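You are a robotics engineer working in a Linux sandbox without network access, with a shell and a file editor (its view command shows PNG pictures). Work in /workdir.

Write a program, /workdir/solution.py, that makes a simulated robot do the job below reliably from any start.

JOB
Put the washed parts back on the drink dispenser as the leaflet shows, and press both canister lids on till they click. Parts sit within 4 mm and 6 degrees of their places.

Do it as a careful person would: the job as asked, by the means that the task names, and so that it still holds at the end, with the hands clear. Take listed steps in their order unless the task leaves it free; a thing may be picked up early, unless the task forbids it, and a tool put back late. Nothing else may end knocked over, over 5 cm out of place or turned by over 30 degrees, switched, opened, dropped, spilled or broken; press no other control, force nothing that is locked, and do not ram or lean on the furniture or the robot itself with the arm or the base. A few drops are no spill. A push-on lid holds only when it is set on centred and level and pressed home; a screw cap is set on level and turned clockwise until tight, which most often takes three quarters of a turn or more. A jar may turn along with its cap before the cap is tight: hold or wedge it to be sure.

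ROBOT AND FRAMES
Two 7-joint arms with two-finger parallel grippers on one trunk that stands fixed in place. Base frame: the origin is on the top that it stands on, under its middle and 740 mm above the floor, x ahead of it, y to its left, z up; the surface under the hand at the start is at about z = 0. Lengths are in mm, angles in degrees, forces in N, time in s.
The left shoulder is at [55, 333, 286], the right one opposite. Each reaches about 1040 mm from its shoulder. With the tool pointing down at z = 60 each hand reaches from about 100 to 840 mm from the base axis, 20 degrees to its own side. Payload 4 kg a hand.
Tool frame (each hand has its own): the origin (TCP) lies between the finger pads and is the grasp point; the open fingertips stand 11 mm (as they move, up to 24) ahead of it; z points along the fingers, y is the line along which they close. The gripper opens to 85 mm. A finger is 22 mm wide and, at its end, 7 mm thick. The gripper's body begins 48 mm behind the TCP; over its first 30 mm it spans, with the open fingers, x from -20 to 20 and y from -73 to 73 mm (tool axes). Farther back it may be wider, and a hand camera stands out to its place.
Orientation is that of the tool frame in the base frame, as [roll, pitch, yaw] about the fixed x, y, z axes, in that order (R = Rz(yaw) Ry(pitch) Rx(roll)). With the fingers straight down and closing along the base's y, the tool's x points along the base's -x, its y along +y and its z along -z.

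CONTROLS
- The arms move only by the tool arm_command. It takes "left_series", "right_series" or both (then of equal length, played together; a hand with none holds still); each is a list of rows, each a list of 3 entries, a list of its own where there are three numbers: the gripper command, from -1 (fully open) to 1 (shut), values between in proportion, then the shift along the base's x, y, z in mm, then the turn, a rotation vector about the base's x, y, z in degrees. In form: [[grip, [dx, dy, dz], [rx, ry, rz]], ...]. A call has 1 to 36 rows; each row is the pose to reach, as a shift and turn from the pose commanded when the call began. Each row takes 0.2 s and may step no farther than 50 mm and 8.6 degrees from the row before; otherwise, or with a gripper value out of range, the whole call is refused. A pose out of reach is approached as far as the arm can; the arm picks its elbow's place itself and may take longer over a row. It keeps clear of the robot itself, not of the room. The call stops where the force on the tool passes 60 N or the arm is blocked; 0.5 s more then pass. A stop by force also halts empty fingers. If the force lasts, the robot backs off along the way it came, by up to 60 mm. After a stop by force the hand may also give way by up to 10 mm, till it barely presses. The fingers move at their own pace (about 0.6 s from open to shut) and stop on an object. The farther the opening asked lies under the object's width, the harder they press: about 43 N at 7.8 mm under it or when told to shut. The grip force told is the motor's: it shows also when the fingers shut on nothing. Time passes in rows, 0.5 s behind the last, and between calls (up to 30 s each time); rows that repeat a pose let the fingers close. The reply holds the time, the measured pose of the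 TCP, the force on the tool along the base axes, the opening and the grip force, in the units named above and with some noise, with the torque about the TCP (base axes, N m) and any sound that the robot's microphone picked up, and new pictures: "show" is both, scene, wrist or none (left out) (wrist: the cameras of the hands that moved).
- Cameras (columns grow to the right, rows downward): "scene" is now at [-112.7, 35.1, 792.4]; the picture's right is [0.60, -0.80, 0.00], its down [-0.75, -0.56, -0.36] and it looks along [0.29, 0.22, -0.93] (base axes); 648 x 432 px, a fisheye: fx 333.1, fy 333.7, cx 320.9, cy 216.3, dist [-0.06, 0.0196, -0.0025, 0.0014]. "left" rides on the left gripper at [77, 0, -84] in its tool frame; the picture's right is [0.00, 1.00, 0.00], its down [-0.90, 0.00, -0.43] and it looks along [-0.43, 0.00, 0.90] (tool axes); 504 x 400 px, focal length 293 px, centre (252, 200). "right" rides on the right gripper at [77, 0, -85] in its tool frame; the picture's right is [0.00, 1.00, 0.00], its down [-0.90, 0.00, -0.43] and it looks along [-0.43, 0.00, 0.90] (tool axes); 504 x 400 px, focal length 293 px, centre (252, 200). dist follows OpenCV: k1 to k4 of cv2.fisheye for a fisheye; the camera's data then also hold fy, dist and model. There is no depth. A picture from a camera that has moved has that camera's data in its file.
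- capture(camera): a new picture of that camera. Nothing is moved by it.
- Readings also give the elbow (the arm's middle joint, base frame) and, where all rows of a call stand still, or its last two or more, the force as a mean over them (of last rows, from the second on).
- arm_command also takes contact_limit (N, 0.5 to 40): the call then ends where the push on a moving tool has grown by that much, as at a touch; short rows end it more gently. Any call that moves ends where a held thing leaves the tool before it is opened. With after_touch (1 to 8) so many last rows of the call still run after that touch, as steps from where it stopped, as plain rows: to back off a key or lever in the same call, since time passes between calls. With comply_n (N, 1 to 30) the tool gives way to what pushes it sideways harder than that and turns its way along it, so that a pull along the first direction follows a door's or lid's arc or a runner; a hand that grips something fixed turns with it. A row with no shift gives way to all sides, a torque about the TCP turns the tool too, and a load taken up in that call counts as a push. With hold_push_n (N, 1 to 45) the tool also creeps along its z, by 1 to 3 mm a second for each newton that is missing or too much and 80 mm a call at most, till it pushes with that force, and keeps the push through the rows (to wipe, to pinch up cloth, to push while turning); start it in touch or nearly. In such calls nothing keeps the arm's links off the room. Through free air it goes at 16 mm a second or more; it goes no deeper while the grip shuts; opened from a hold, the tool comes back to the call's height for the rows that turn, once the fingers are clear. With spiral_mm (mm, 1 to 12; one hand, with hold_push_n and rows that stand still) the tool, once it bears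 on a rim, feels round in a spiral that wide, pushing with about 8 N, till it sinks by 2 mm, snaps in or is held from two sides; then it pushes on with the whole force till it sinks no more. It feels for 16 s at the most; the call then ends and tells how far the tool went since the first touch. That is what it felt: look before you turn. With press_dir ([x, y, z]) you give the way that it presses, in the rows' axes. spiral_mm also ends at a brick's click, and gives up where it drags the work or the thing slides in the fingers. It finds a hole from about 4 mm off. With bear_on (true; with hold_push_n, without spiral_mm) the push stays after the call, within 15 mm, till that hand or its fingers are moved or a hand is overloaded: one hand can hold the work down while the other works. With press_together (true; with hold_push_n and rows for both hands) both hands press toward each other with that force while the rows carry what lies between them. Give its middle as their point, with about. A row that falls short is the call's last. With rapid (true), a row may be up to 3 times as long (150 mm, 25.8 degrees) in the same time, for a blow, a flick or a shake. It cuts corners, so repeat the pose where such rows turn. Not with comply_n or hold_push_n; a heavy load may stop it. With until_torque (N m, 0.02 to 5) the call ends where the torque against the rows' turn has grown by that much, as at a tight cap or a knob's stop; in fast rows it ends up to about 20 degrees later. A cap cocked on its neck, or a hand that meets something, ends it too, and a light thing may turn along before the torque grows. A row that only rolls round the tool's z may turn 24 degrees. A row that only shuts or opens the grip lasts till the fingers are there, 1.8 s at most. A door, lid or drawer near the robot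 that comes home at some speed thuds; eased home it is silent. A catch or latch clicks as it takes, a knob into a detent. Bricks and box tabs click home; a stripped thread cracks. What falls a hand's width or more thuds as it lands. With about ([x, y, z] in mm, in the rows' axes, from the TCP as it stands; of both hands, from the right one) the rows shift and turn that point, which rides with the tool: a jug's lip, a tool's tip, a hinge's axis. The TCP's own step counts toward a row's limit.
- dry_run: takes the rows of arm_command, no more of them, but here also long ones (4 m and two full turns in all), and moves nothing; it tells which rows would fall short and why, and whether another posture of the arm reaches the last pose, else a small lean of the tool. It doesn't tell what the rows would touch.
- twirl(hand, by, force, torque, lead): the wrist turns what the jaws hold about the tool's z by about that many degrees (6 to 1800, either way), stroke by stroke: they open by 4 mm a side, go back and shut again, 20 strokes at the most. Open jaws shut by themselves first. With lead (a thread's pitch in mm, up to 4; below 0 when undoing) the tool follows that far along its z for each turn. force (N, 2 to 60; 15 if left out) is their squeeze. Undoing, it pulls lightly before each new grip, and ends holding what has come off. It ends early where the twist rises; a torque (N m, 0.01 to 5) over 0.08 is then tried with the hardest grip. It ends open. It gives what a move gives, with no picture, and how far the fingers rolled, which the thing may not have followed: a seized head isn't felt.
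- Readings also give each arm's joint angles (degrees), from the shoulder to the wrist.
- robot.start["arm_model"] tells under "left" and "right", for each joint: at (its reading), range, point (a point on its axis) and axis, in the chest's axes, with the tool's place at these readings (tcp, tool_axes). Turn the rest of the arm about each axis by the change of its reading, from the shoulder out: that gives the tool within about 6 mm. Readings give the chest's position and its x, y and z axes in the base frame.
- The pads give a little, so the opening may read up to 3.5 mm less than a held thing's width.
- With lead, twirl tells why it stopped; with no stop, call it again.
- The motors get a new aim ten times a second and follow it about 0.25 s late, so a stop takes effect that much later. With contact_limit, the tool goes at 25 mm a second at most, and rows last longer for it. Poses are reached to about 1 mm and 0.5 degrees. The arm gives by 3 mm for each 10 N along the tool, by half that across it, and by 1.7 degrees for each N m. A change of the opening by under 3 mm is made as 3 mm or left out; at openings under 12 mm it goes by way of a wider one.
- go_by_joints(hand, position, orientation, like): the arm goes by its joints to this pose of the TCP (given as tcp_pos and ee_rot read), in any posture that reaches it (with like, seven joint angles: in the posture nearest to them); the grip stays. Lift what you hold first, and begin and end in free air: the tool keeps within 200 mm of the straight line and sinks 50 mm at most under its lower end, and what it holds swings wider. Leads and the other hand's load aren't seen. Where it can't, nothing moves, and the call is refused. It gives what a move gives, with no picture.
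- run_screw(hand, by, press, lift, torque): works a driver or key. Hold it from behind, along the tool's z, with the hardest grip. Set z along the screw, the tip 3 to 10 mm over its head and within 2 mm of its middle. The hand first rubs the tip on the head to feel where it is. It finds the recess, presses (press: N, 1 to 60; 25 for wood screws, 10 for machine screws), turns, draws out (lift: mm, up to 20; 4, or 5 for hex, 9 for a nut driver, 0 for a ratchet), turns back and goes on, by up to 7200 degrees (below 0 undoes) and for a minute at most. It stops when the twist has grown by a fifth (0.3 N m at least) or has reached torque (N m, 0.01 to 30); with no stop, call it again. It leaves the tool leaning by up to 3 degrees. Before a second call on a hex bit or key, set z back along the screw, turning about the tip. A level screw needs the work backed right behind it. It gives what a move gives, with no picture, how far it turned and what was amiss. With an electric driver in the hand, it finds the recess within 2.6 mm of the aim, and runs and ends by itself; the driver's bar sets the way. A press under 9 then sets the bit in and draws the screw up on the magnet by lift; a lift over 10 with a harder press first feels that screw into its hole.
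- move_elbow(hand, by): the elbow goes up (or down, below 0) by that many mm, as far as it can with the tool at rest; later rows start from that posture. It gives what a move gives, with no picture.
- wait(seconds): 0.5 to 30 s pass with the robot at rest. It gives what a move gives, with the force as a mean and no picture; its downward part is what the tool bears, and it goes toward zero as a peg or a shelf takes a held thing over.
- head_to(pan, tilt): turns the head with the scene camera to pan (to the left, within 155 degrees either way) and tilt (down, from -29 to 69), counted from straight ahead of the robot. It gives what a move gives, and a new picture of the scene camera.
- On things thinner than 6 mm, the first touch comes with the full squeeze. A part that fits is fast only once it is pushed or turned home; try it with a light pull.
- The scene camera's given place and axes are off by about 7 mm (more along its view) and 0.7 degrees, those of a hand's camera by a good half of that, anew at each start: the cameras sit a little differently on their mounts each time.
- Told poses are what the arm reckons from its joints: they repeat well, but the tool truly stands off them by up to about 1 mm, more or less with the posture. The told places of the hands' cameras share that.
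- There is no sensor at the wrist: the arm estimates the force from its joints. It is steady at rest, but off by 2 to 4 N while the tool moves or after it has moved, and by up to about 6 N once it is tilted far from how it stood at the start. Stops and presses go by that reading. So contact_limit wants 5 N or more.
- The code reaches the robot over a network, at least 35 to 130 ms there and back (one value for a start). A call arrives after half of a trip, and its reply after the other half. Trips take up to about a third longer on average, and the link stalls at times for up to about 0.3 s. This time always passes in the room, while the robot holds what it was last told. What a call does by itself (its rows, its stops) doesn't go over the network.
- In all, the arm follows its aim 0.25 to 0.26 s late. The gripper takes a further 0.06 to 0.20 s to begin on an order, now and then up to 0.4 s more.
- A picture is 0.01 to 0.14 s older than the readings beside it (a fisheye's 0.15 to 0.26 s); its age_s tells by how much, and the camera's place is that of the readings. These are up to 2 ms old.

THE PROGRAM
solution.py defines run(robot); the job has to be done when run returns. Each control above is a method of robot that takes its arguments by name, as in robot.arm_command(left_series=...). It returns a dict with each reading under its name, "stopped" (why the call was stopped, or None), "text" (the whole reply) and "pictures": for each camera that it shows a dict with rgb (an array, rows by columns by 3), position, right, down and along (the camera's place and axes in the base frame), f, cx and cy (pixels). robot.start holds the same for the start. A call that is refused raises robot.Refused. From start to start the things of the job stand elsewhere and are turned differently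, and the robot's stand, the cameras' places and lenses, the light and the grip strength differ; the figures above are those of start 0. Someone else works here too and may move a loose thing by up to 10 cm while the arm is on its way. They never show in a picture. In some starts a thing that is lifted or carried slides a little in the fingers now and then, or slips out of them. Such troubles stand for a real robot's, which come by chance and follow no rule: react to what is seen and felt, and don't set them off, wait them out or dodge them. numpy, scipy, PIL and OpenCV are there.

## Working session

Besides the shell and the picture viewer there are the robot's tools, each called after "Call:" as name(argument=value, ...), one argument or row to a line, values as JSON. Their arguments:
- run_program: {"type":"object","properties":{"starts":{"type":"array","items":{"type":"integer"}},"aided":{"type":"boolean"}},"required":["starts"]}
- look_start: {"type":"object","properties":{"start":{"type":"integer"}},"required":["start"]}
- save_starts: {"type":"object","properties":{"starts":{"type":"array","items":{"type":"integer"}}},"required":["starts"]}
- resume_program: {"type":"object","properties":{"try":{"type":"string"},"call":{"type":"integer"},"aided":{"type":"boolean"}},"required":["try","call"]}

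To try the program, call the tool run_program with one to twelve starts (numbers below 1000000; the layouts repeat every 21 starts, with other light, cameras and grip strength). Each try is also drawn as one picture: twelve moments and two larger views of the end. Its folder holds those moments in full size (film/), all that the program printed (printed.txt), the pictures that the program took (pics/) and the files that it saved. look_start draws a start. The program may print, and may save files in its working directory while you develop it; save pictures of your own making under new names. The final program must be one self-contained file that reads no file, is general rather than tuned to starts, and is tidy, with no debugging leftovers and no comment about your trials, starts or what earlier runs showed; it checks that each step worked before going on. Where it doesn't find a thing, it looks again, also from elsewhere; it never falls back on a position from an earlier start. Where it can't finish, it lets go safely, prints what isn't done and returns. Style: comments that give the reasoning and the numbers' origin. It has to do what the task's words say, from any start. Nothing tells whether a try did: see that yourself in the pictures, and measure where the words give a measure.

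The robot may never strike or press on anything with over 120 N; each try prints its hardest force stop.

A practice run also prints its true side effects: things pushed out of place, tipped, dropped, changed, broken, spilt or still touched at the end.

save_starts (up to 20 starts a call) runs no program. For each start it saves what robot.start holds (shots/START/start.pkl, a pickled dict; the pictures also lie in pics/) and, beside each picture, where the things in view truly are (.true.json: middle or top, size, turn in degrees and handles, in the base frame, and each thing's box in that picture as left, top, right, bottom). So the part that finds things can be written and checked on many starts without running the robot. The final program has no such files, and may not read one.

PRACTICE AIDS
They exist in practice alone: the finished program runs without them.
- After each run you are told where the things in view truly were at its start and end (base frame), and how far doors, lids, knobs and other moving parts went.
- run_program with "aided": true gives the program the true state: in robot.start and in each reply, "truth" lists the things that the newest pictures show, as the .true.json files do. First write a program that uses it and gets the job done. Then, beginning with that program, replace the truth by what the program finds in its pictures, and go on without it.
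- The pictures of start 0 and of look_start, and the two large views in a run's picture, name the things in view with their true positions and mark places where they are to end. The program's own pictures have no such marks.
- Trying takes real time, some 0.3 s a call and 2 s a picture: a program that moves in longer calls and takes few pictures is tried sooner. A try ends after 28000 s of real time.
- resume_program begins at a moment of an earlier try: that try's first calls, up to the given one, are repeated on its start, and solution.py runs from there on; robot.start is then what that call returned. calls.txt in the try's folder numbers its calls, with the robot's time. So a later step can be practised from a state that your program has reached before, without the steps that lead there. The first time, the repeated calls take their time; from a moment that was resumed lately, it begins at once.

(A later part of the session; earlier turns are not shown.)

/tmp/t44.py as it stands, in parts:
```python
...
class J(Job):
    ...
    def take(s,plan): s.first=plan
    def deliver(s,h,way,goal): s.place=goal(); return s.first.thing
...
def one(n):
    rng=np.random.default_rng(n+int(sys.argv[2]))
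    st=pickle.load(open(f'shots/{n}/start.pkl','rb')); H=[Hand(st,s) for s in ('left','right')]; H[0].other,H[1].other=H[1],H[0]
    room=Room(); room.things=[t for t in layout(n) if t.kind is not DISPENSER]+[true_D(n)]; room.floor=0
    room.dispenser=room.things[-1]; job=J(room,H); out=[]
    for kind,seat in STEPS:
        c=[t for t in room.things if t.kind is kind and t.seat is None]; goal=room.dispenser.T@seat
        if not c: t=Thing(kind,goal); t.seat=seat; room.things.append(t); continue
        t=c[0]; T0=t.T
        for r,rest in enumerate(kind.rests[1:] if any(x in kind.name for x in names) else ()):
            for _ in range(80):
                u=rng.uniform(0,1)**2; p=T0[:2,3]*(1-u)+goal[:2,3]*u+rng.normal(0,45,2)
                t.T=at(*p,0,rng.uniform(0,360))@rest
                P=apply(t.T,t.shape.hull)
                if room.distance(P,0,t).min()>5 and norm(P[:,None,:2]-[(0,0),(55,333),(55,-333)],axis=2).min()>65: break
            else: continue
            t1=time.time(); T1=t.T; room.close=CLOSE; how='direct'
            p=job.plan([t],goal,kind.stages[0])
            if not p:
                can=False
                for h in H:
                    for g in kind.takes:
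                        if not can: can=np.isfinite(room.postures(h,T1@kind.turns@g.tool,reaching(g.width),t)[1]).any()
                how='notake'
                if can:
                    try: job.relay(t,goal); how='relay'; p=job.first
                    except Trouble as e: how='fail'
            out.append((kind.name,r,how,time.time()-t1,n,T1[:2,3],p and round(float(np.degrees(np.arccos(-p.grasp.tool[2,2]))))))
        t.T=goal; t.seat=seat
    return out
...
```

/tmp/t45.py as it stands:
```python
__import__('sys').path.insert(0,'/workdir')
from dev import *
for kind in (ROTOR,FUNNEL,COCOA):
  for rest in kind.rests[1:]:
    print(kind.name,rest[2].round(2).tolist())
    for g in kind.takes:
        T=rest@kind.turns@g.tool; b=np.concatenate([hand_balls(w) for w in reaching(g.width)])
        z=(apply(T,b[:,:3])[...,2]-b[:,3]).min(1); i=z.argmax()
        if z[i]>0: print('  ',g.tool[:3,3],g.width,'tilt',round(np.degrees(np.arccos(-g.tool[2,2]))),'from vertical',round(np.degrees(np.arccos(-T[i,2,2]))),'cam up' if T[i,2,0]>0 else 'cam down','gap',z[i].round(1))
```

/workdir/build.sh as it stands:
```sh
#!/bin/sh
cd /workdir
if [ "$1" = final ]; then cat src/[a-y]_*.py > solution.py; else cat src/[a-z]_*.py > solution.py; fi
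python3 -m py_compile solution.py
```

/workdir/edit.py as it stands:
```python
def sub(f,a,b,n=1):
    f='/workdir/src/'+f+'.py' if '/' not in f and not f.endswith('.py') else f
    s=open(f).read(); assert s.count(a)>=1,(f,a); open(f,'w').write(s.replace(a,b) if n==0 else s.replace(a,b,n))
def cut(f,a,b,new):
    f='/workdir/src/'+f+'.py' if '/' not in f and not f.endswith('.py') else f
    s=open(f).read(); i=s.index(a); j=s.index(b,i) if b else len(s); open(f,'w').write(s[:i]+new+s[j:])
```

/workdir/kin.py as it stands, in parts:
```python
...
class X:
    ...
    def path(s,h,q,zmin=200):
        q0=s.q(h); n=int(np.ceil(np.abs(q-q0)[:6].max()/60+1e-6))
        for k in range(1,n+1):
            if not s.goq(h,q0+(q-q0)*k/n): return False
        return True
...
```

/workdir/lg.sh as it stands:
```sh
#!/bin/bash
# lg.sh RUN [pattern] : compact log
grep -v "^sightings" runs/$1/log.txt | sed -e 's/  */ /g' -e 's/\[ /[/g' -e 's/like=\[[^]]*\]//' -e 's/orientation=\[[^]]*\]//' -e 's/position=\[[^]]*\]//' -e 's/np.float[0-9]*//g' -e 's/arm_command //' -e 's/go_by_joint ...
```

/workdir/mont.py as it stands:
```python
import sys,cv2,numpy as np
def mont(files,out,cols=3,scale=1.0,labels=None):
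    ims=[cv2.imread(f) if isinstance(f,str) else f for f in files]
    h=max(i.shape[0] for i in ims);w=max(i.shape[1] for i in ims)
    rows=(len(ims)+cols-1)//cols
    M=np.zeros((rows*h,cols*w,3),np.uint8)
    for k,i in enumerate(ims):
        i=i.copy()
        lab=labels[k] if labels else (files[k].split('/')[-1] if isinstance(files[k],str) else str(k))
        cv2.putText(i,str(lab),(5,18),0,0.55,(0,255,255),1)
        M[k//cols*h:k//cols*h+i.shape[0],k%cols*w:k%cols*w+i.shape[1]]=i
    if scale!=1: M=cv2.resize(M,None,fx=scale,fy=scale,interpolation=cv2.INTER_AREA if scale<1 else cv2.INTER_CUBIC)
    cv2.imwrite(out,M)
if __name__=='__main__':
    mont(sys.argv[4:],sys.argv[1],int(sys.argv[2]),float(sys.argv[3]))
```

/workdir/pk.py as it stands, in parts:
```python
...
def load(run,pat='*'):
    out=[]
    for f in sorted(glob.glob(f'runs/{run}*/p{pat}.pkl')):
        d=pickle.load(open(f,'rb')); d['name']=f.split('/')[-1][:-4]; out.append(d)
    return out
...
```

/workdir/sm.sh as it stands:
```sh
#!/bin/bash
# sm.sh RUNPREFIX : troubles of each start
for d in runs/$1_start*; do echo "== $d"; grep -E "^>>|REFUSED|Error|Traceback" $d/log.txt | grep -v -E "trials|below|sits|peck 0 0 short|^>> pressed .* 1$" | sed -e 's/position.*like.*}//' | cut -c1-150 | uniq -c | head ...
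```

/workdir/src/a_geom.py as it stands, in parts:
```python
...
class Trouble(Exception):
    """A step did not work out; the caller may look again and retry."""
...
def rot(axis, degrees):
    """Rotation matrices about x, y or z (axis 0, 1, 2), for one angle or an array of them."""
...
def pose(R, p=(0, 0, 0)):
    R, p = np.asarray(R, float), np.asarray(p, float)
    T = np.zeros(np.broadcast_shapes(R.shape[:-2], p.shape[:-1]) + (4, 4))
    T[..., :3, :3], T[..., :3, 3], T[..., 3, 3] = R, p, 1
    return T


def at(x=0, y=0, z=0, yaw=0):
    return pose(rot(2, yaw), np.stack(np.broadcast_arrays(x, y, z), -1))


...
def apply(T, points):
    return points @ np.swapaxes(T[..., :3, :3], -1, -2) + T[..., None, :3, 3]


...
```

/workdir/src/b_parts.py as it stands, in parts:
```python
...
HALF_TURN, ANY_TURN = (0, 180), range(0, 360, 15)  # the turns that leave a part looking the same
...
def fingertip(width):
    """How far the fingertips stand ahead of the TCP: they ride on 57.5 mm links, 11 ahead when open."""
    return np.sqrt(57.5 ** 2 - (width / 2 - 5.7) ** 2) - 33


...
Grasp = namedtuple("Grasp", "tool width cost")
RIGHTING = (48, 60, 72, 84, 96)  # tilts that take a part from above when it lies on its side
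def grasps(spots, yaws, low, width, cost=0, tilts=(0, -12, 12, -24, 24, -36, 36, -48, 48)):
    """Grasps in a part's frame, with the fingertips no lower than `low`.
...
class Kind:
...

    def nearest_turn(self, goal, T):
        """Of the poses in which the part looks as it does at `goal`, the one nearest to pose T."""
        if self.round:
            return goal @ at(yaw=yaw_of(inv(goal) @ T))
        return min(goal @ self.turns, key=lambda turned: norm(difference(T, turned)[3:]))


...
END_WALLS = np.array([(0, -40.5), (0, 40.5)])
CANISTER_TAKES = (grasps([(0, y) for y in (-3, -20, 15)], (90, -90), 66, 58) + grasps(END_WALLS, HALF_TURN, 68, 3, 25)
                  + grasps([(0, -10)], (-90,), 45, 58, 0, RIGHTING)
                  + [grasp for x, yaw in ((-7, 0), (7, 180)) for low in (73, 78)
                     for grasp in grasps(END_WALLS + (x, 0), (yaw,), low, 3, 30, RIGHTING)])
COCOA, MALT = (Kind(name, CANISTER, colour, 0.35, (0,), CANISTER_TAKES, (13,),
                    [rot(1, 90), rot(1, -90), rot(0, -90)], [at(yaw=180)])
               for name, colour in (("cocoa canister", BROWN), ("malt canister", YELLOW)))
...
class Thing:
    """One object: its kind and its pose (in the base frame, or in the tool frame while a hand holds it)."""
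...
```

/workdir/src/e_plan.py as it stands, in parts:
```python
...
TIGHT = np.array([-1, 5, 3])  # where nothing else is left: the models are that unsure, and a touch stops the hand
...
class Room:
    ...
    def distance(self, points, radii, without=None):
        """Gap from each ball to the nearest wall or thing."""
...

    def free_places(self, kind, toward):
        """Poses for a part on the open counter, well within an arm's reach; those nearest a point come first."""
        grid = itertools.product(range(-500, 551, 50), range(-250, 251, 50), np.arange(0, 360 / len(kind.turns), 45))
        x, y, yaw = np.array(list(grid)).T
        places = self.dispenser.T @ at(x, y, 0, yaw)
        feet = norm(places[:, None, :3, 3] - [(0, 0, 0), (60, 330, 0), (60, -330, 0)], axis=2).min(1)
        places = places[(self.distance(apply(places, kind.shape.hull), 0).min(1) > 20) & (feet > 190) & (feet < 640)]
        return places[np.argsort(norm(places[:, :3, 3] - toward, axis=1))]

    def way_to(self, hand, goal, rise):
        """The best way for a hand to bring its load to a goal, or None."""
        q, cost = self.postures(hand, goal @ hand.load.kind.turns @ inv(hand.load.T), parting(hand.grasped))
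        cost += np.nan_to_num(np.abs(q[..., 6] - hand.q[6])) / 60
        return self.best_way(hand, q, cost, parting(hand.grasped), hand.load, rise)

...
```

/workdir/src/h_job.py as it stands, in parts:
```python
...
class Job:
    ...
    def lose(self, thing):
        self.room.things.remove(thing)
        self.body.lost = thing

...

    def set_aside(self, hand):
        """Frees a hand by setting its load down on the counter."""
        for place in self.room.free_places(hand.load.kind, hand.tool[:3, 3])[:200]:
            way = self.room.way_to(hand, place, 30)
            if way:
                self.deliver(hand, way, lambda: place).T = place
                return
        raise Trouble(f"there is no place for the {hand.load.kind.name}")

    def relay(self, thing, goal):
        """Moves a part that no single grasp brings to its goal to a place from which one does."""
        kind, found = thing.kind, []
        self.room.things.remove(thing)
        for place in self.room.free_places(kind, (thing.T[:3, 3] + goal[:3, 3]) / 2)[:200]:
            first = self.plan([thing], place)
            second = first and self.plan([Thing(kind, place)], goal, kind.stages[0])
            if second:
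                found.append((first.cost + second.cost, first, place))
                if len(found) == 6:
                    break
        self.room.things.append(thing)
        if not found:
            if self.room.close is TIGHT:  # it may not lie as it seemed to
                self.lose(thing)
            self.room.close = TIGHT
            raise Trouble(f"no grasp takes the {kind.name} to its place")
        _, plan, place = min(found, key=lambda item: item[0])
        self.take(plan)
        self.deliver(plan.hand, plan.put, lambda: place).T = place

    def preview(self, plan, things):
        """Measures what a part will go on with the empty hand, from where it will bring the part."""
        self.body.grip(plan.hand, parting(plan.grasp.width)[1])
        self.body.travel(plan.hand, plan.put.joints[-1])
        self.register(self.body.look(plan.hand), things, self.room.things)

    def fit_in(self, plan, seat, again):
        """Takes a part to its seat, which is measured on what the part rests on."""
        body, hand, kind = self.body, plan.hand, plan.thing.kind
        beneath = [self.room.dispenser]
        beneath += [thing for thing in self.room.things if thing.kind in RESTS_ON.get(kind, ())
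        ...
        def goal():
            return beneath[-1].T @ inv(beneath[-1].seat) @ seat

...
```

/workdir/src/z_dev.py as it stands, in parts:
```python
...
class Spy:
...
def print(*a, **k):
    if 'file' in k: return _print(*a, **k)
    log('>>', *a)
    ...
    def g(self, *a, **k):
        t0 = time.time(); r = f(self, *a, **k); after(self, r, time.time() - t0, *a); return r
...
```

```bash
cd /workdir && ./sm.sh 028 20
```

```text
== runs/028_start54
      1 >> FORCED DROP (1, 55, 30) [260.2 762.3 115.4]
      1 >> the malt canister slipped out
      1 >> FORCED DROP (1, 50, 30) [422.9 744.7 205.1]
      1 >> the powder rotor slipped out
      1 >> All parts are in place.
== runs/028_start56
      1 >> FORCED DROP (1, 55, 30) [208.6 600.7 232.2]
      1 >> the malt canister slipped out
     11 >> no grasp takes the malt canister to its place
      1 >> Not done: malt canister, powder rotor, powder rotor, canister lid, canister lid
== runs/028_start57
      2 >> the cocoa canister is not where it was
      1 >> FORCED DROP (1, 55, 30) [335.8 722.  146.1]
      1 >> the malt canister slipped out
     11 >> no grasp takes the malt canister to its place
      1 >> Not done: malt canister, powder rotor, powder rotor, canister lid, canister lid
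== runs/028_start60
      2 >> the bowl bridge is not where it was
      1 >> FORCED DROP (1, 55, 30) [512.3 649.4 146.8]
      1 >> the malt canister slipped out
      1 >> FORCED DROP (1, 50, 30) [589.  437.9  95.9]
      1 >> the powder rotor slipped out
      1 >> canister lid peck 1.5 0 short [-0.9 -0.4  3.8 -0.   0.   0.2]
      1 >> canister lid peck -1.5 0 short [-0.9  0.1  3.6 -0.  -0.4  0.3]
      1 >> canister lid peck 0 1.5 short [ 0.1 -0.1  4.6 -0.   0.2 -0.2]
      1 >> canister lid peck 0 -1.5 short [-0.4 -0.4  4.3 -0.   0.   0.2]
      1 >> canister lid peck 1.5 1.5 short [-0.  -0.8  4.3  0.2 -0.1 -0.1]
      1 >> canister lid peck -1.5 -1.5 short [-0.6  0.1  4.   0.1 -0.   0.1]
      1 >> canister lid peck 1.5 -1.5 short [-0.8 -0.6  3.9  0.2  0.1  0.1]
      1 >> canister lid peck -1.5 1.5 short [ 1.7  1.2  4.3  0.2 -0.  -0.1]
      1 >> All parts are in place.
```

```bash
cd /workdir && ./lg.sh 028_start60 | awk '/PLAN.*canister lid/{c++} c>=1' | grep -v "^ view" | cut -c1-210 | head -120
```

```text
PLAN 0.6s ('left', 'canister lid', 24, [0. , 0. , 28.6], [0.0, 0.0, -1.0], [60.6, 33.3, 0. , 129.2, 0. , 17.6, -131.6], [-2.8, 3.5, 0. , 108.9, -0. , 67.6, 2.5])
 #334 586s J left    -> [333.8 122.1 249.2] q [34. 9. -3. 108. 0. 63. -117.] w 18.5 F [-1.8 -1.5 0.5] 
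 #335 587s J left    -> [218.5 45.9 149. ] q [60. 16. -0. 122. 0. 42. -132.] w 18.5 F [1.1 -0.7 1.4] 
 #336 588s left 4 rows to -0.74 [0. 0. 0.] [0. 0. 0.] -> [218.7 45.6 149. ] q [60. 16. -0. 122. -0. 42. -132.] w 74.5 F [0.6 0.3 1.3] 
 #337 588s capture camera=left 
refresh 0.1s True canister lid [218. 42. -0.] [0.87, 1.0] ([0. , -2. , -0. , 0.5], 0)
 #338 591s left 9 rows to -0.74 [-0.7 -3.6 -96.4] [0.1 -0.1 -0.5] cl=8 -> [217.6 42.3 51.6] q [62. 30. 0. 128. 0. 22. -132.] w 74.5 F [0. -0.8 -0.3] 
 #339 591s capture camera=left 
>> below ((0.7156079006751458), (1.0)) [-0.2 0.9 0. -0. 0. 0.1]
 #340 592s left 2 rows to -0.74 [0.2 0.6 -23. ] [0. 0.3 0. ] cl=8 -> [218.5 42.9 29. ] q [61. 33. -0. 129. -0. 18. -131.] w 74.5 F [-1. -0.2 0. ] 
 #341 592s capture camera=left 
>> below ((0.6753746934914943), (1.0)) [0.3 -0.5 0. -0. 0. -0. ]
 #342 593s left 4 rows to 1.00 [0. 0. 0.] [0. 0. 0.] -> [218.5 42.9 29.2] q [61. 33. -0. 129. -0. 18. -131.] w 58.0 F [-1.1 -0.1 0.1] 
 #343 595s left 10 rows to 1.00 [-0.5 -0.5 119.4] [0. -0.2 0. ] -> [217.8 42.5 149.3] q [62. 16. 1. 122. -0. 43. -131.] w 58.0 F [-1.1 -1.2 -1.5] 
 #344 601s J left    -> [312.3 233. 340.1] q [21. -5. 1. 105. -0. 80. 2.] w 58.0 F [-2.7 -2.9 -1.7] 
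 #345 603s J left    -> [375.8 344.9 312.1] q [9. 2. 13. 104. -1. 74. 4.] w 58.0 F [-2.6 -1.5 -0.8] 
 #346 603s capture camera=left 
measure 1.4s in hand [0. 0.1 28.8] [-90. 0. -179.9] err ([-0.1, 0.8, 1.3, 0.2], 0) ('dispenser', [-0.5, -0.5, 0. , 0.3]) ('canister', [-0.3, 0.2, -0. , 0.4])
 #347 606s left 3 rows to 1.00 [-1.2 -0.7 -23.3] [0.2 -0. 0.2] cl=8 -> [374.2 343.4 289. ] q [9. 2. 12. 108. -0. 70. 2.] w 58.0 F [-2.3 -2.3 0.7] 
 #348 606s capture camera=left 
measure 1.0s in hand [0.1 0.3 28.6] [-90. 0. -179.9] err ([0.5, -0.5, 1.4, 0.6], 0) ('dispenser', [-0.5, -0.8, 0. , 0.4]) ('canister', [0. , 0.1, -0. , 0.5])
 #349 608s left 2 rows to 1.00 [0.5 0.8 -0.4] [-0.3 -0. -0.1] cl=8 -> [375.3 344.9 289.2] q [9. 2. 13. 108. -1. 70. 3.] w 58.0 F [-1.6 -2. -0.2] 
 #350 608s capture camera=left 
measure 1.2s in hand [0.1 0.4 28.5] [-90. 0. -179.9] err ([0.7, -0.3, 1.7, 0.7], 0) ('dispenser', [-0.3, -0.8, 0. , 0.5]) ('canister', [0.1, 0.4, -0. , 0.6])
 #351 610s left 2 rows to 1.00 [-0.6 -0.4 -0.7] [0.2 0.1 -0.1] cl=8 -> [374.4 343.7 287.9] q [9. 2. 12. 108. -0. 70. 3.] w 58.0 F [-2. -1. -0.4] 
 #352 611s capture camera=left 
measure 1.2s in hand [0.1 0.4 28.4] [-90. 0. -179.9] err ([0.8, -0.4, 1.5, 0.3], 0) ('dispenser', [-0.6, -1.1, 0. , 0.5]) ('canister', [0.2, 0.1, 0. , 0.6])
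 #353 612s left 2 rows to 1.00 [0.3 0.5 0.5] [-0.1 -0. 0.4] cl=8 -> [374.2 344.2 289.2] q [9. 2. 12. 108. -0. 70. 3.] w 58.0 F [-2.3 -1.3 -1. ] 
 #354 614s left 6 rows to 1.00 [0.5 0. -15.8] [-0.1 0.1 -0.1] cl=8 -> [375.2 344.2 278.8] q [9. 3. 12. 109. -0. 68. 3.] w 58.0 F [-2.5 -1.3 0.2] stopped in row 6 (left hand): the force on the tool changed by as
 #355 615s capture camera=left 
measure 1.3s in hand [-0.1 -2.6 28. ] [-90. 0. -176.9] err ([-0.8, 0.3, 1.7, -0.1], 0) ('dispenser', [-0.5, -1.2, 0. , 0.6]) ('canister', [0.1, 0. , 0. , 0.7])
>> canister lid peck 0 0 short [-2.4 0.2 2.8 0.1 -3.1 0.2]
 #356 617s left 2 rows to 1.00 [2.4 -0.2 4. ] [-0.1 3.1 -0.2] -> [377.4 344.2 282.6] q [8. 5. 13. 106. -1. 72. 4.] w 58.0 F [-2.6 -2.8 0. ] 
 #357 619s left 4 rows to 1.00 [0.2 -0.2 -9.6] [0.2 0. 0.2] cl=8 -> [378. 344.5 279.9] q [9. 6. 13. 106. -1. 72. 4.] w 58.0 F [-1.3 -0.9 1.1] stopped in row 4 (left hand): the force on the tool changed by as mu
 #358 620s capture camera=left 
measure 0.9s in hand [0.1 -2.7 28. ] [-90. 0. -176.8] err ([-1.6, 0.3, 3.9, 0.6], 3) ('dispenser', [0.3, -0.4, 0. , 0.4]) ('canister', [0.5, 0.6, 0. , 0.5])
>> canister lid peck 0 0 short [-1.2 -0.2 3.9 -0.1 -0.2 0.1]
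 #359 622s left 2 rows to 1.00 [1.2 -1.3 4. ] [0.1 0.2 -0.1] -> [378.8 342.5 283.7] q [9. 6. 12. 105. -1. 72. 3.] w 58.0 F [-1.1 -0.5 -0.5] 
 #360 624s left 4 rows to 1.00 [0.4 0.7 -10.7] [0. 0.1 -0.1] cl=8 -> [379.4 343.4 279.9] q [9. 6. 12. 106. -1. 72. 4.] w 58.0 F [-0.8 -1.3 3.7] stopped in row 4 (left hand): the force on the tool changed by as 
 #361 625s capture camera=left 
measure 0.8s in hand [-0. -2.7 28.1] [-90. 0. -176.8] err ([-1.4, 0.4, 3.8, 0.6], 3) ('dispenser', [0.4, -0.7, 0. , 0.3]) ('canister', [0.6, -0.2, 0. , 0.4])
>> canister lid peck 1.5 0 short [-0.9 -0.4 3.8 -0. 0. 0.2]
 #362 627s left 2 rows to 1.00 [0.9 1.9 4. ] [0. -0. -0.2] -> [379.8 344.9 283.6] q [8. 6. 12. 105. -1. 72. 4.] w 58.0 F [-0.4 -2.6 0.5] 
 #363 629s left 4 rows to 1.00 [0.5 0.4 -10.5] [0. -0.1 0.3] cl=8 -> [380. 344.5 279.8] q [8. 6. 12. 106. -1. 71. 4.] w 58.0 F [-1.1 -2.1 1.2] stopped in row 4 (left hand): the force on the tool changed by as m
 #364 630s capture camera=left 
measure 0.9s in hand [0.1 -2.8 28.2] [-90. 0. -176.8] err ([-1.7, 0.4, 3.5, 0.6], 3) ('dispenser', [0.1, -0.5, 0. , 0.3]) ('canister', [1.1, 0.3, 0. , 0.2])
>> canister lid peck -1.5 0 short [-0.9 0.1 3.6 -0. -0.4 0.3]
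 #365 632s left 2 rows to 1.00 [2.4 -0.1 4. ] [0. 0.4 -0.3] -> [382.6 344.9 283.9] q [8. 6. 12. 105. -1. 73. 4.] w 58.0 F [-0.2 -1.9 -0.8] 
 #366 634s left 4 rows to 1.00 [-0.2 -0.5 -10.7] [0. -0.1 0.2] cl=8 -> [382.7 344.8 280.8] q [8. 6. 12. 105. -1. 72. 4.] w 58.0 F [-1.3 -2. 1.3] stopped in row 4 (left hand): the force on the tool changed by as
 #367 635s capture camera=left 
measure 1.0s in hand [0.3 -2.8 28.2] [-90. 0. -176.9] err ([-1.2, -0.5, 3.6, 0.1], 3) ('dispenser', [0.3, -0.5, 0. , 0.3]) ('canister', [1.7, -0.4, 0. , 0.2])
>> canister lid peck 0 1.5 short [0.1 -0.1 4.6 -0. 0.2 -0.2]
 #368 637s left 2 rows to 1.00 [-1.6 0.1 4. ] [0. -0.2 0.2] -> [381.1 344.9 284.4] q [8. 6. 12. 105. -1. 73. 4.] w 58.0 F [-1.1 -1.2 -0.3] 
 #369 639s left 4 rows to 1.00 [-0. -0. -11.2] [-0.1 -0.2 0.2] cl=8 -> [381.2 344.8 280.5] q [8. 6. 12. 105. -1. 72. 4.] w 58.0 F [-3.8 -2.8 1.8] stopped in row 4 (left hand): the force on the tool changed by a
 #370 640s capture camera=left 
measure 1.3s in hand [0.3 -2.8 28.2] [-90.1 0. -176.8] err ([-1.6, -0.6, 4.3, 0.5], 3) ('dispenser', [0. , -0.8, 0. , 0.5]) ('canister', [0.8, -0.2, 0. , 0.4])
>> canister lid peck 0 -1.5 short [-0.4 -0.4 4.3 -0. 0. 0.2]
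 #371 643s left 2 rows to 1.00 [1.9 -1.1 4. ] [0. -0. -0.2] -> [382.8 343.7 284.2] q [8. 6. 12. 105. -1. 73. 4.] w 58.0 F [-3.4 -2.3 -0.3] 
 #372 645s left 4 rows to 1.00 [0.3 -0. -11. ] [0. -0.1 -0.2] cl=8 -> [382.6 343.9 280.5] q [8. 6. 12. 105. -1. 72. 4.] w 58.0 F [-3.5 -3.5 1.8] stopped in row 4 (left hand): the force on the tool changed by as
 #373 646s capture camera=left 
measure 1.6s in hand [0.2 -2.8 28.2] [-90.1 0. -176.8] err ([-1.2, -0.2, 3.3, 0.2], 3) ('dispenser', [-0. , -0.4, 0. , 0.4]) ('canister', [1.8, 0.5, 0. , 0.3])
>> canister lid peck 1.5 1.5 short [-0. -0.8 4.3 0.2 -0.1 -0.1]
 #374 649s left 2 rows to 1.00 [-1.5 2.3 4. ] [-0.2 0.1 0.1] -> [380.8 345.8 285.2] q [8. 6. 12. 105. -1. 73. 4.] w 58.0 F [-2.1 -3.5 -0.6] 
 #375 651s left 5 rows to 1.00 [0.3 0.4 -12. ] [-0.1 0.1 0.1] cl=8 -> [381.2 345.6 280.2] q [8. 6. 12. 106. -1. 72. 4.] w 58.0 F [-2.8 -2.2 2.1] stopped in row 5 (left hand): the force on the tool changed by as
 #376 651s capture camera=left 
measure 1.0s in hand [0.2 -2.8 28.2] [-90.1 0. -176.9] err ([-1.6, -0.5, 3. , 0.2], 3) ('dispenser', [0.2, -0.6, 0. , 0.3]) ('canister', [0.9, 0.3, 0. , 0.1])
>> canister lid peck -1.5 -1.5 short [-0.6 0.1 4. 0.1 -0. 0.1]
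 #377 654s left 2 rows to 1.00 [-0.9 -1.6 4. ] [-0.1 0. -0.1] -> [380.8 344.6 284.8] q [8. 6. 12. 105. -2. 72. 4.] w 58.0 F [-2.5 -0.9 0.1] 
 #378 656s left 4 rows to 1.00 [-0.5 -0.6 -11.6] [0.4 0. -0.1] cl=8 -> [380.1 344.5 280.2] q [8. 6. 12. 106. -1. 72. 4.] w 58.0 F [-2.5 -1.9 2.7] stopped in row 4 (left hand): the force on the tool changed by a
 #379 657s capture camera=left 
measure 0.9s in hand [0.1 -2.9 28.3] [-90.1 0. -176.9] err ([-1.9, -0.6, 3.9, 0.2], 3) ('dispenser', [-0.1, -0.5, 0. , 0.3]) ('canister', [1. , -0. , 0. , 0.1])
>> canister lid peck 1.5 -1.5 short [-0.8 -0.6 3.9 0.2 0.1 0.1]
 #380 660s left 2 rows to 1.00 [2.3 2.1 4. ] [-0.2 -0.1 -0.1] -> [383. 345.5 283.9] q [8. 6. 12. 105. -2. 72. 5.] w 58.0 F [-2.2 -1.3 1.8] 
 #381 662s left 4 rows to 1.00 [-0.6 1.1 -10.6] [0.3 -0.1 -0.1] cl=8 -> [382.7 346.5 280.6] q [8. 6. 12. 105. -1. 72. 4.] w 58.0 F [-2.2 -2.2 3.7] stopped in row 4 (left hand): the force on the tool changed by 
 #382 663s capture camera=left 
measure 1.0s in hand [0.3 -2.9 28.3] [-90.1 0. -176.9] err ([-1.2, 0.2, 3.3, 0.1], 3) ('dispenser', [0.1, -0.5, 0. , 0.3]) ('canister', [0.1, -1. , 0. , 0.1])
>> canister lid peck -1.5 1.5 short [1.7 1.2 4.3 0.2 -0. -0.1]
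 #383 666s left 3 rows to 1.00 [-6.9 -2.4 32. ] [-0.2 -3.1 0.2] -> [375.5 344.2 312.8] q [8. 1. 12. 104. -1. 74. 3.] w 58.0 F [-2.9 0. -0.6] 
 #384 667s J left    -> [381.2 345.2 311.7] q [-2. 5. 1. 101. 0. 78. 3.] w 58.0 F [-1.6 -0.9 1.2] 
 #385 668s capture camera=left 
measure 0.9s in hand [-0.1 0.2 29.1] [-90. 0. 179.5] err ([-0.5, 0.3, 2.7, 0.2], 3) ('dispenser', [-0.1, -0.7, 0. , 0.4]) ('canister', [0.7, 0.2, 0. , 0.3])
 #386 670s left 3 rows to 1.00 [-4.7 0.9 -22.6] [0. -3.7 0.1] cl=8 -> [376.2 346.8 289.9] q [-2. 2. 2. 107. -0. 70. 3.] w 58.0 F [-2.1 -0.3 2.9] 
 #387 670s capture camera=left 
measure 0.9s in hand [-0. 0.3 29. ] [-90. 0. 179.5] err ([0.4, -0.2, 0.9, 0.2], 1) ('dispenser', [-0.1, -0.7, 0. , 0.4]) ('canister', [0.8, 0.3, 0. , 0.4])
 #388 672s left 2 rows to 1.00 [0.3 -0.6 -0.9] [0.1 -0.1 0.2] cl=8 -> [376.2 345.3 288.8] q [-2. 2. 1. 108. -0. 69. 3.] w 58.0 F [-1.2 -0.2 1.8] 
 #389 672s capture camera=left 
measure 0.9s in hand [-0.1 0.3 29. ] [-90. 0. 179.5] err ([0.6, 0.4, 0.8, 0.5], 1) ('dispenser', [-0.1, -1. , 0. , 0.4]) ('canister', [1.1, -0. , 0. , 0.3])
 #390 674s left 2 rows to 1.00 [0.6 0.6 0.2] [0. 0.2 -0.2] cl=8 -> [377.2 346.8 288.5] q [-2. 3. 2. 108. -0. 69. 3.] w 58.0 F [-1.7 -0.3 1.3] 
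 #391 674s capture camera=left 
measure 0.9s in hand [-0.1 0.2 29. ] [-90. 0. 179.5] err ([0.5, -0.1, 1.5, 0.5], 1) ('dispenser', [-0.1, -0.5, 0. , 0.4]) ('canister', [0.8, 0.5, 0. , 0.3])
 #392 676s left 2 rows to 1.00 [-0.6 -0.5 0.5] [0. 0.1 -0.3] cl=8 -> [377.1 345.6 289.5] q [-2. 2. 1. 107. -0. 69. 3.] w 58.0 F [-2.1 0.2 1. ] 
 #393 678s left 6 rows to 1.00 [-0.5 0.7 -15.5] [0. 0.1 0.2] cl=8 -> [376.2 346.4 278.9] q [-2. 3. 2. 109. -0. 68. 3.] w 58.0 F [-1.6 -1. 1.3] stopped in row 6 (left hand): the force on the tool changed by as m
 #394 678s capture camera=left 
measure 0.9s in hand [-0.1 0.2 29.1] [-90. 0. 179.5] err ([0.4, 0.5, 0.8, 0. ], 1) ('dispenser', [-0. , -1. , 0. , 0.5]) ('canister', [0.8, 0.3, 0. , 0.3])
>> canister lid peck 0 0 short [-0.4 0.2 1.8 -0.1 -0.1 -0.3]
 #395 680s left 4 rows to -0.51 [0. 0. 0.] [0. 0. 0.] -> [376.2 346.5 279. ] q [-2. 3. 2. 109. -0. 68. 3.] w 64.0 F [-1.8 -0.7 0. ] 
 #396 681s left 3 rows to -0.51 [0. 0. 36.] [0. 0. 0.] -> [375.5 346.1 314.7] q [-2. 1. 2. 104. -0. 74. 3.] w 64.0 F [-1.2 0.2 -0.5] 
 #397 682s capture camera=left 
>> sits support 0.5617884006146285 1.0
>> sits [-1.9 0.6 -0. -0. 0. -0.3] 7.803546310469756e-06
 #398 683s left 4 rows to 1.00 [0. 0. 0.] [0. 0. 0.] -> [376.3 346.4 314.4] q [-2. 1. 2. 104. -0. 74. 3.] w 0.0 F [-1.5 0.3 -0.3] 
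 #399 684s left 3 rows to 1.00 [-0.9 -0. -22.2] [0. -0.1 0. ] cl=8 -> [375.6 346.3 292.6] q [-2. 2. 2. 107. -0. 70. 3.] w 0.0 F [-2.4 -0.2 1.2] 
 #400 688s left 12 rows to 1.00 [0. 0. 0.] [0. 0. 0.] hold_push_n=32 press_dir=[0 0 -1] -> [375.9 346. 291.1] q [-2. 2. 2. 107. -0. 70. 3.] w 0.0 F [-8.9 -0.4 33.3] heard: snap
>> pressed [-8.9 -0.4 33.3] 1
 #401 689s left 2 rows to 1.00 [0. 0. 35.] [0. 0. 0.] -> [375. 346. 311.1] q [-2. 1. 2. 105. -0. 74. 3.] w 0.0 F [-1.7 -1.1 -0.4] 
 #402 690s left 1 rows to 1.00 [0.5 0.1 3.6] [0. 0. 0.] -> [375.9 346.2 314.6] q [-2. 1. 2. 104. -0. 74. 3.] w 0.0 F [-1.9 -1.3 -1.6] 
PLAN 0.5s ('left', 'canister lid', 22, [0. , 0. , 28.6], [0.0, 0.0, -1.0], [75.3, 56.4, 0. , 68.6, 0. , 54.9, 32.4], [13.2, 4.6, 0. , 107.7, -0. , 67.7, -13.6])
 #403 693s J right    -> [580. -330.5 440.1] q [0. 32. 1. 37. -0. 110. -70.] w 18.0 F [1.3 2.1 -0.6] 
 #404 694s J right    -> [446.1 -678. 440.2] q [-41. 32. 2. 38. -1. 110. -70.] w 18.0 F [0.8 1.4 0. ] 
 #405 696s J left    -> [444.5 47.6 262.9] q [36. 25. -0. 83. 0. 72. 18.] w 0.0 F [-0.2 -0.8 -0.5] 
 #406 697s J left    -> [212.9 -259. 148.6] q [75. 48. -1. 62. 1. 70. 32.] w 0.0 F [-2.1 -0.2 -2.3] 
 #407 698s left 4 rows to -0.74 [0. 0. 0.] [0. 0. 0.] -> [212.7 -258.8 148.3] q [75. 48. -1. 62. 1. 70. 32.] w 74.5 F [-1.7 -0.5 -2. ] 
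 #408 698s capture camera=left 
refresh 0.2s True canister lid [214.3 -258.2 -0. ] [0.72, 1.0] ([0.3, -0.2, -0. , 0. ], 0)
 #409 701s left 9 rows to -0.74 [1.6 0.6 -95.7] [0.1 0.1 0.6] cl=8 -> [213.9 -257.5 52.8] q [74. 54. -2. 68. 2. 58. 31.] w 74.5 F [-2.1 0.3 1.2] 
 #410 701s capture camera=left 
>> below ((0.6410833639563278), (1.0)) [-0. -0.3 0. 0. -0. 0.1]
 #411 702s left 2 rows to -0.74 [0.4 -1. -24.2] [-0.1 0. 0.3] cl=8 -> [215.1 -259. 28.8] q [74. 57. -2. 68. 2. 55. 31.] w 74.5 F [-0.3 -2.9 0.8] 
 #412 703s capture camera=left 
>> below ((0.545184994794404), (1.0)) [0.1 0.2 0. 0. -0. 0. ]
```

```bash
cd /workdir && for s in 56 57; do ./lg.sh 028_start$s | awk '/FORCED DROP/{c++} c>=1' | grep -E "fallen|no grasp" | cut -c1-210 | head -5; done;  ./lg.sh 028_start54 | awk '/FORCED DROP/{c++} c>=1' | grep -E "fallen|no grasp|PLAN|FORCED" | cut -c1-210 | head -12; ./lg.sh 028_start60 | awk '/FORCED DROP/{c++} c>=1' | grep -E "fallen|no grasp|PLAN|FORCED" | cut -c1-210 | head -12; cat dev.py
```

```text
fallen 29.4s 0.05 ([401.7, 699.4, 28.8], [0.09, 1.0, 0.0], ([18.1, -76.2, 28.8, 3. ], 90))
fallen 24.3s 0.07 ([365.2, 745.5, 25. ], [1.0, -0.06, 0.03], ([-18.4, -30.1, 25. , 76.1], 90))
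fallen 34.8s 0.08 ([364.8, 745.8, 26.1], [1.0, -0.06, 0.04], ([-18.8, -29.8, 26.1, 77.1], 90))
>> no grasp takes the malt canister to its place
>> no grasp takes the malt canister to its place
fallen 43.2s 0.22 ([453.7, 693.4, 26.1], [0.46, 0.89, 0.01], ([31.3, -55.3, 26.1, 118.7], 90))
>> no grasp takes the malt canister to its place
>> no grasp takes the malt canister to its place
fallen 34.8s 0.26 ([454.1, 694.1, 25.5], [0.46, 0.89, 0.02], ([31.7, -54.6, 25.5, 119.4], 90))
>> no grasp takes the malt canister to its place
>> FORCED DROP (1, 55, 30) [260.2 762.3 115.4]
fallen 36.8s 0.34 ([187.6, 746.4, -0. ], [0.0, -0.0, 1.0], ([0.2, -0.2, -0. , -0.3], 0))
PLAN 0.4s ('left', 'malt canister', 16, [0. , -3. , 85.6], [0.0, 0.0, -1.0], [-73.5, 33.6, 0. , 106.6, 0. , 39.9, -118.2], [-25.7, 1.7, 0. , 116.1, -0. , 62.3, -154.3])
PLAN 0.4s ('left', 'powder rotor', 25, [0. , 0. , 76.5], [0.0, 0.0, -1.0], [-48.9, 46.3, 0. , 80.9, 0. , 52.7, -133.6], [-39.3, 8.6, 0. , 109. , -0. , 62.4, -50.6])
>> FORCED DROP (1, 50, 30) [422.9 744.7 205.1]
fallen 13.6s 0.23 ([292.7, 742.4, 0. ], [0.0, 0.0, 1.0], ([-0.3, 0.4, 0. , -0.8], 0))
PLAN 0.9s ('left', 'powder rotor', 24, [0. , 0. , 76.5], [0.0, 0.0, -1.0], [-63.9, 49.6, 0. , 73.8, 0. , 56.7, -43.4], [-39.3, 8.6, 0. , 109. , -0. , 62.4, -50.6])
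PLAN 0.4s ('left', 'powder rotor', 22, [0. , 0. , 76.5], [0.0, 0.0, -1.0], [-60.7, 38.2, 0. , 99. , 0. , 42.8, -31.5], [-25.4, 2.3, 0. , 116.2, -0. , 61.5, -64.6])
PLAN 0.5s ('left', 'canister lid', 24, [0. , 0. , 28.6], [0.0, 0.0, -1.0], [26.4, 38.5, 0. , 113.3, -0. , 28.2, -11.8], [-38.9, 6.6, 0. , 105.4, -0. , 68. , -141.2])
PLAN 0.1s ('left', 'canister lid', 23, [0. , 0. , 28.6], [0.0, 0.0, -1.0], [44.9, 43.9, 0. , 99.1, 0. , 37. , -161. ], [-25.5, 0.4, 0. , 112.1, -0. , 67.5, -154.8])
>> FORCED DROP (1, 55, 30) [512.3 649.4 146.8]
fallen 51.8s 0.31 ([576. , 516.9, -0. ], [0.0, -0.0, 1.0], ([0.2, 1.4, -0. , 0.2], 0))
PLAN 0.2s ('left', 'malt canister', 17, [0. , -3. , 85.6], [0.0, 0.0, -1.0], [-20.4, 44.8, 0. , 82.2, 0. , 53. , 63.2], [13.3, 5.8, 0. , 111.5, 0. , 62.7, -13.8])
PLAN 0.4s ('left', 'powder rotor', 24, [0. , 0. , 76.5], [0.0, 0.0, -1.0], [-11.8, 44.8, 0. , 84.3, 0. , 50.9, -46.7], [-3. , 5.3, 0. , 113. , -0. , 61.7, -87.3])
>> FORCED DROP (1, 50, 30) [589. 437.9 95.9]
fallen 4.5s 0.08 ([618.6, 481.9, 0. ], [-0.0, -0.0, 1.0], ([2.6, 0.9, 0. , 4.1], 0))
fallen 9.7s 0.14 ([618.7, 481.9, 0. ], [-0.0, -0.0, 1.0], ([2.7, 0.9, 0. , 2.6], 0))
PLAN 0.6s ('left', 'powder rotor', 23, [0. , 0. , 76.5], [0.0, 0.0, -1.0], [-19.7, 38.5, 0. , 98.4, 0. , 43.2, -59.2], [-3. , 5.3, 0. , 113. , -0. , 61.7, -87.3])
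PLAN 0.3s ('left', 'powder rotor', 23, [0. , 0. , 76.5], [0.0, 0.0, -1.0], [-15.3, 49. , 0. , 75. , 0. , 56. , -128.2], [13.1, 6.6, 0. , 111.5, -0. , 61.9, -103.5])
PLAN 0.6s ('left', 'canister lid', 24, [0. , 0. , 28.6], [0.0, 0.0, -1.0], [60.6, 33.3, 0. , 129.2, 0. , 17.6, -131.6], [-2.8, 3.5, 0. , 108.9, -0. , 67.6, 2.5])
PLAN 0.5s ('left', 'canister lid', 22, [0. , 0. , 28.6], [0.0, 0.0, -1.0], [75.3, 56.4, 0. , 68.6, 0. , 54.9, 32.4], [13.2, 4.6, 0. , 107.7, -0. , 67.7, -13.6])
import sys,re,pickle,json,glob,time,os
exec(''.join(open(f).read() for f in sorted(glob.glob('/workdir/src/[a-y]_*.py'))))
from mont import mont
np.set_printoptions(precision=1,suppress=True,linewidth=200)
def bright(rgb,g=0.7):
    a=rgb[...,::-1].astype(float); return np.clip((a/np.percentile(a,99.5))**g*255,0,255).astype(np.uint8)
def draw(view,rgb,things,z=2,others=(),cols=None):
    im=cv2.resize(bright(rgb),None,fx=z,fy=z,interpolation=cv2.INTER_CUBIC)
    for k,t in enumerate(things):
        P,_,_=view.edges(t,others)
        for u in (view.project(apply(t.T,P))+.5)*z-.5:
            cv2.circle(im,(int(u[0]*16),int(u[1]*16)),10,cols[k] if cols else (0,255,0),-1,cv2.LINE_AA,4)
    return im
def balls_of(r,arms):
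    B=[HEAD_POST]
    for s,a in arms.items():
        T,C=a.forward(np.array(r[s+'_joint angles'])); H=hand_balls(r[s+'_gripper_width'])
        B+=[a.column,np.c_[C,a.LINK_RADII],np.c_[apply(T,H[:,:3]),H[:,3]]]
    return np.concatenate(B)
KINDS={k.name:k for k in (PAN,GRID,BRIDGE,FUNNEL,HOOD,ROTOR,COCOA,MALT,LID,LEAFLET)}; KINDS['drink dispenser']=DISPENSER
def true_thing(t):
    k=KINDS.get(t['name'])
    if k is None: return None
    T=at(*t['centre'][:2],t['foot_top_z'][0] if 'foot_top_z' in t else 0,t['yaw'])
    if k in (COCOA,MALT): T=T@at(0,27)
    if k is LEAFLET: T=T@EASEL
    return Thing(k,T)
LAY=pickle.load(open('/workdir/layouts.pkl','rb'))
def layout(n):
    out=[]
    for t in map(true_thing,LAY[n%21]):
        if t and not any(u.kind is t.kind and norm(u.T[:3,3]-t.T[:3,3])<20 for u in out): out.append(t)
    return out
KINDS['dispenser']=DISPENSER
def load_view(run,n):
    d=pickle.load(open(sorted(glob.glob(f'/workdir/runs/{run}*/v{n:03d}.pkl'),key=len)[0],'rb')); m=Mount(); m.T=d['mount']
    v=View(d['picture'],d.get('told',told_pose(d['picture'])),m,d['balls'],[pads(*d['fingers'])] if d.get('fingers') else []); v.side=d['side']; v.rgb=d['picture']['rgb']; v.truth=d['truth']; v.things=[]
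    for name,T,seat in d['things']: t=Thing(KINDS[name],T); t.seat=seat; v.things.append(t)
    v.held=None
    for side,q,tool,w,load in d['hands']:
        if side==d['side']:
            v.tool=tool; v.q=q; v.width=w
            if load: v.held=Thing(KINDS[load[0]],tool@load[1])
    return v
def load_state(run,n):
    """A Body-like state from a saved view."""
    f=sorted(glob.glob(f'/workdir/runs/{run}*/v{n:03d}.pkl'),key=len)[0]; d=pickle.load(open(f,'rb')); st=pickle.load(open(os.path.dirname(f)+'/start.pkl','rb'))
    b=Body(type('R',(),dict(start=st))); b.room.floor=0; b.scout=Scout(b)
    for name,T,seat in d['things']: t=Thing(KINDS[name],T); t.seat=seat; b.room.things.append(t)
    b.room.dispenser=b.room.things[0]
    for h,(side,q,tool,w,load) in zip(b.hands,d['hands']):
        h.q,h.tool,h.width=q,tool,w
        if load: h.load=Thing(KINDS[load[0]],load[1]); h.grasped=w
    return b
DPOS={0:(270,300),20:(270,300),2:(270,350),13:(270,350),17:(270,350),4:(270,600),7:(270,600),12:(270,500),3:(320,650),8:(320,650),11:(320,650),16:(320,650),19:(320,550),15:(320,450),5:(320,350),6:(320,350),9:(320,350),14:(320,350),18:(320,300),10:(320,250)}
def true_D(n): return Thing(DISPENSER,at(450,-80) if n%21==1 else at(*DPOS[n%21],0,-90))
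```

```bash
cd /workdir && cat > /tmp/e11.py <<'E'
import sys; sys.path.insert(0,'/workdir')
from edit import *
cut('b_parts','CANISTER_TAKES =','COCOA, MALT =','''CANISTER_TAKES = grasps([(0, y) for y in (-3, -20, 15)], (90, -90), 66, 58) + grasps(END_WALLS, HALF_TURN, 68, 3, 25)
# After a fall: on its back it is taken by its sides, and on a side by an end wall or by the spout.
CANISTER_TAKES += grasps([(0, -10)], (-90,), 45, 58, 0, RIGHTING)
for side, low, roll in ((-1, 73, 90), (-1, 78, -90), (1, 73, 90), (1, 78, -90)):
    CANISTER_TAKES += grasps(END_WALLS + (7 * side, 0), (90 + 90 * side,), low, 3, 30, RIGHTING)
    CANISTER_TAKES += [Grasp(pose(rot(1, -90 * side) @ rot(2, roll), (16 * side, -57, 22.5)), 15, 60)]
''')
cut('e_plan','    def free_places','    def way_to','''    def free_places(self, kind, rest, toward):
        """Poses for a part on the open counter, well within an arm's reach; those nearest a point come first."""
        yaws = np.arange(0, 360 / len(kind.turns) if rest is kind.rests[0] else 360, 45)
        x, y, yaw = np.array(list(itertools.product(range(-500, 551, 50), range(-250, 251, 50), yaws))).T
        places = self.dispenser.T @ at(x, y, 0, yaw) @ rest
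        feet = norm(places[:, None, :3, 3] - [(0, 0, 0), (60, 330, 0), (60, -330, 0)], axis=2).min(1)
        places = places[(self.distance(apply(places, kind.shape.hull), 0).min(1) > 20) & (feet > 190) & (feet < 640)]
        return places[np.argsort(norm(places[:, :3, 3] - toward, axis=1))][:200]

''')
sub('b_parts','''    def nearest_turn(self, goal, T):''','''    def nearest_rest(self, T):
        return max(self.rests, key=lambda rest: ((T @ self.turns)[:, 2, :3] @ rest[2, :3]).max())

    def nearest_turn(self, goal, T):''')
cut('h_job','    def set_aside','    def preview','''    def set_aside(self, hand):
        """Frees a hand by setting its load down on the counter: upright if it can, else as it is held."""
        kind, T = hand.load.kind, hand.tool @ hand.load.T
        for rest in (kind.rests[0], kind.nearest_rest(T)):
            for place in self.room.free_places(kind, rest, T[:3, 3]):
                way = self.room.way_to(hand, place, 30)
                if way:
                    self.deliver(hand, way, lambda: place).T = place
                    return
        raise Trouble(f"there is no place for the {kind.name}")

    def stopover(self, thing, goal, rest):
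        """A plan that rests a part on the counter where another grasp takes it to its goal, and that place."""
        kind, found = thing.kind, []
        self.room.things.remove(thing)
        for place in self.room.free_places(kind, rest, (thing.T[:3, 3] + goal[:3, 3]) / 2):
            first = self.plan([thing], place)
            second = first and self.plan([Thing(kind, place)], goal, kind.stages[0])
            if second:
                found.append((first.cost + second.cost, first, place))
                if len(found) == 6:
                    break
        self.room.things.append(thing)
        return min(found, key=lambda item: item[0], default=(0, None, None))[1:]

    def relay(self, thing, goal):
        """Moves a part that no single grasp brings to its goal; one that can't be stood up is turned as it lies."""
        kind = thing.kind
        plan, place = self.stopover(thing, goal, kind.rests[0])
        if not plan and kind.nearest_rest(thing.T) is not kind.rests[0]:
            plan, place = self.stopover(thing, goal, kind.nearest_rest(thing.T))
        if not plan:
            if self.room.close is TIGHT:  # it may not lie as it seemed to
                self.lose(thing)
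            self.room.close = TIGHT
            raise Trouble(f"no grasp takes the {kind.name} to its place")
        self.take(plan)
        self.deliver(plan.hand, plan.put, lambda: place).T = place

''')
sub('/tmp/t44.py',"how='relay'","how='relay' if t.T[2,2]>0.9 else 'turn'")
E
python3 /tmp/e11.py && ./build.sh && python3 /tmp/t45.py | grep -A40 "^cocoa" | head -50; python3 -c "
from dev import *
print(fingertip(15), [ (g.tool[:3,3],g.tool[:3,2]) for g in COCOA.takes if g.width==15])"; time timeout 570 python3 /tmp/t44.py "range(0,21,2)" 0 cocoa
```

```text
cocoa canister [-1.0, 0.0, 0.0, 29.0]
   [ -5.4 -40.5  94.7] 3 tilt 24 from vertical 66 cam up gap 15.1
   [ -7.8 -40.5  94.2] 3 tilt 36 from vertical 54 cam up gap 14.6
   [ -7.8 -40.5  94.2] 3 tilt 36 from vertical 54 cam down gap 4.9
   [-5.4 40.5 94.7] 3 tilt 24 from vertical 66 cam up gap 15.1
   [-7.8 40.5 94.2] 3 tilt 36 from vertical 54 cam up gap 14.6
   [-7.8 40.5 94.2] 3 tilt 36 from vertical 54 cam down gap 4.9
   [ -2.9 -40.5  97.5] 3 tilt 48 from vertical 42 cam down gap 7.6
   [-2.9 40.5 97.5] 3 tilt 48 from vertical 42 cam down gap 7.6
   [ -2.9 -40.5 102.5] 3 tilt 48 from vertical 42 cam down gap 7.6
   [ -4.6 -40.5  99.7] 3 tilt 60 from vertical 30 cam down gap 8.0
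   [ -2.9  40.5 102.5] 3 tilt 48 from vertical 42 cam down gap 7.6
   [-4.6 40.5 99.7] 3 tilt 60 from vertical 30 cam down gap 8.0
cocoa canister [1.0, 0.0, 0.0, 29.0]
   [  7.8 -40.5  94.2] 3 tilt 36 from vertical 54 cam down gap 4.9
   [  5.4 -40.5  94.7] 3 tilt 24 from vertical 66 cam up gap 15.1
   [  7.8 -40.5  94.2] 3 tilt 36 from vertical 54 cam up gap 14.6
   [ 7.8 40.5 94.2] 3 tilt 36 from vertical 54 cam down gap 4.9
   [ 5.4 40.5 94.7] 3 tilt 24 from vertical 66 cam up gap 15.1
   [ 7.8 40.5 94.2] 3 tilt 36 from vertical 54 cam up gap 14.6
   [  2.9 -40.5  97.5] 3 tilt 48 from vertical 42 cam down gap 7.6
   [ 2.9 40.5 97.5] 3 tilt 48 from vertical 42 cam down gap 7.6
   [  2.9 -40.5 102.5] 3 tilt 48 from vertical 42 cam down gap 7.6
   [  4.6 -40.5  99.7] 3 tilt 60 from vertical 30 cam down gap 8.0
   [  2.9  40.5 102.5] 3 tilt 48 from vertical 42 cam down gap 7.6
   [ 4.6 40.5 99.7] 3 tilt 60 from vertical 30 cam down gap 8.0
cocoa canister [0.0, -1.0, 0.0, 42.0]
   [-0.  -4.8 87.4] 58 tilt 12 from vertical 78 cam up gap 14.5
   [-0.  -6.5 88.4] 58 tilt 24 from vertical 66 cam up gap 31.1
   [-0.  -8.  88.3] 58 tilt 36 from vertical 54 cam up gap 30.6
   [-0.  -9.4 87.3] 58 tilt 48 from vertical 42 cam up gap 30.6
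   [ 0.  -8.  88.3] 58 tilt 36 from vertical 54 cam down gap 18.1
   [ 0.  -9.4 87.3] 58 tilt 48 from vertical 42 cam down gap 30.6
   [  0.  -20.   85.6] 58 tilt 0 from vertical 90 cam up gap 10.0
   [ -0.  -21.8  87.4] 58 tilt 12 from vertical 78 cam up gap 31.5
   [ -0.  -23.5  88.4] 58 tilt 24 from vertical 66 cam up gap 48.1
   [ -0.  -25.   88.3] 58 tilt 36 from vertical 54 cam up gap 47.6
   [ -0.  -26.4  87.3] 58 tilt 48 from vertical 42 cam up gap 47.6
   [  0.  -23.5  88.4] 58 tilt 24 from vertical 66 cam down gap 7.3
   [  0.  -25.   88.3] 58 tilt 36 from vertical 54 cam down gap 35.1
   [  0.  -26.4  87.3] 58 tilt 48 from vertical 42 cam down gap 47.6
   [-0.  11.5 88.4] 58 tilt 24 from vertical 66 cam up gap 13.1
   [-0.  10.  88.3] 58 tilt 36 from vertical 54 cam up gap 12.6
   [-0.   8.6 87.3] 58 tilt 48 from vertical 42 cam up gap 12.6
   [ 0.  10.  88.3] 58 tilt 36 from vertical 54 cam down gap 0.1
   [ 0.   8.6 87.3] 58 tilt 48 from vertical 42 cam down gap 12.6
   [  0.  -40.5  92.3] 3 tilt 0 from vertical 90 cam down gap 11.5
   [ -2.8 -40.5  94.1] 3 tilt 12 from vertical 90 cam down gap 11.5
   [  2.8 -40.5  94.1] 3 tilt 12 from vertical 90 cam up gap 11.5
   [ -5.4 -40.5  94.7] 3 tilt 24 from vertical 90 cam down gap 11.5
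24.471819181230032 []
('canister', 0) {'direct': 4, 'notake': 4, 'relay': 1, 'fail': 2} tilts {36: 5, None: 6} time [  0.4 301.6]
('canister', 1) {'direct': 8, 'notake': 2, 'fail': 1} tilts {36: 5, 60: 2, 48: 1, None: 3} time [ 0.3 43.5]
('canister', 2) {'relay': 5, 'notake': 2, 'direct': 2, 'fail': 2} tilts {84: 2, None: 4, 36: 2, 72: 2, 48: 1} time [ 3.9 36.6]
real	6m4.133s
user	8m3.880s
sys	0m0.402s
```

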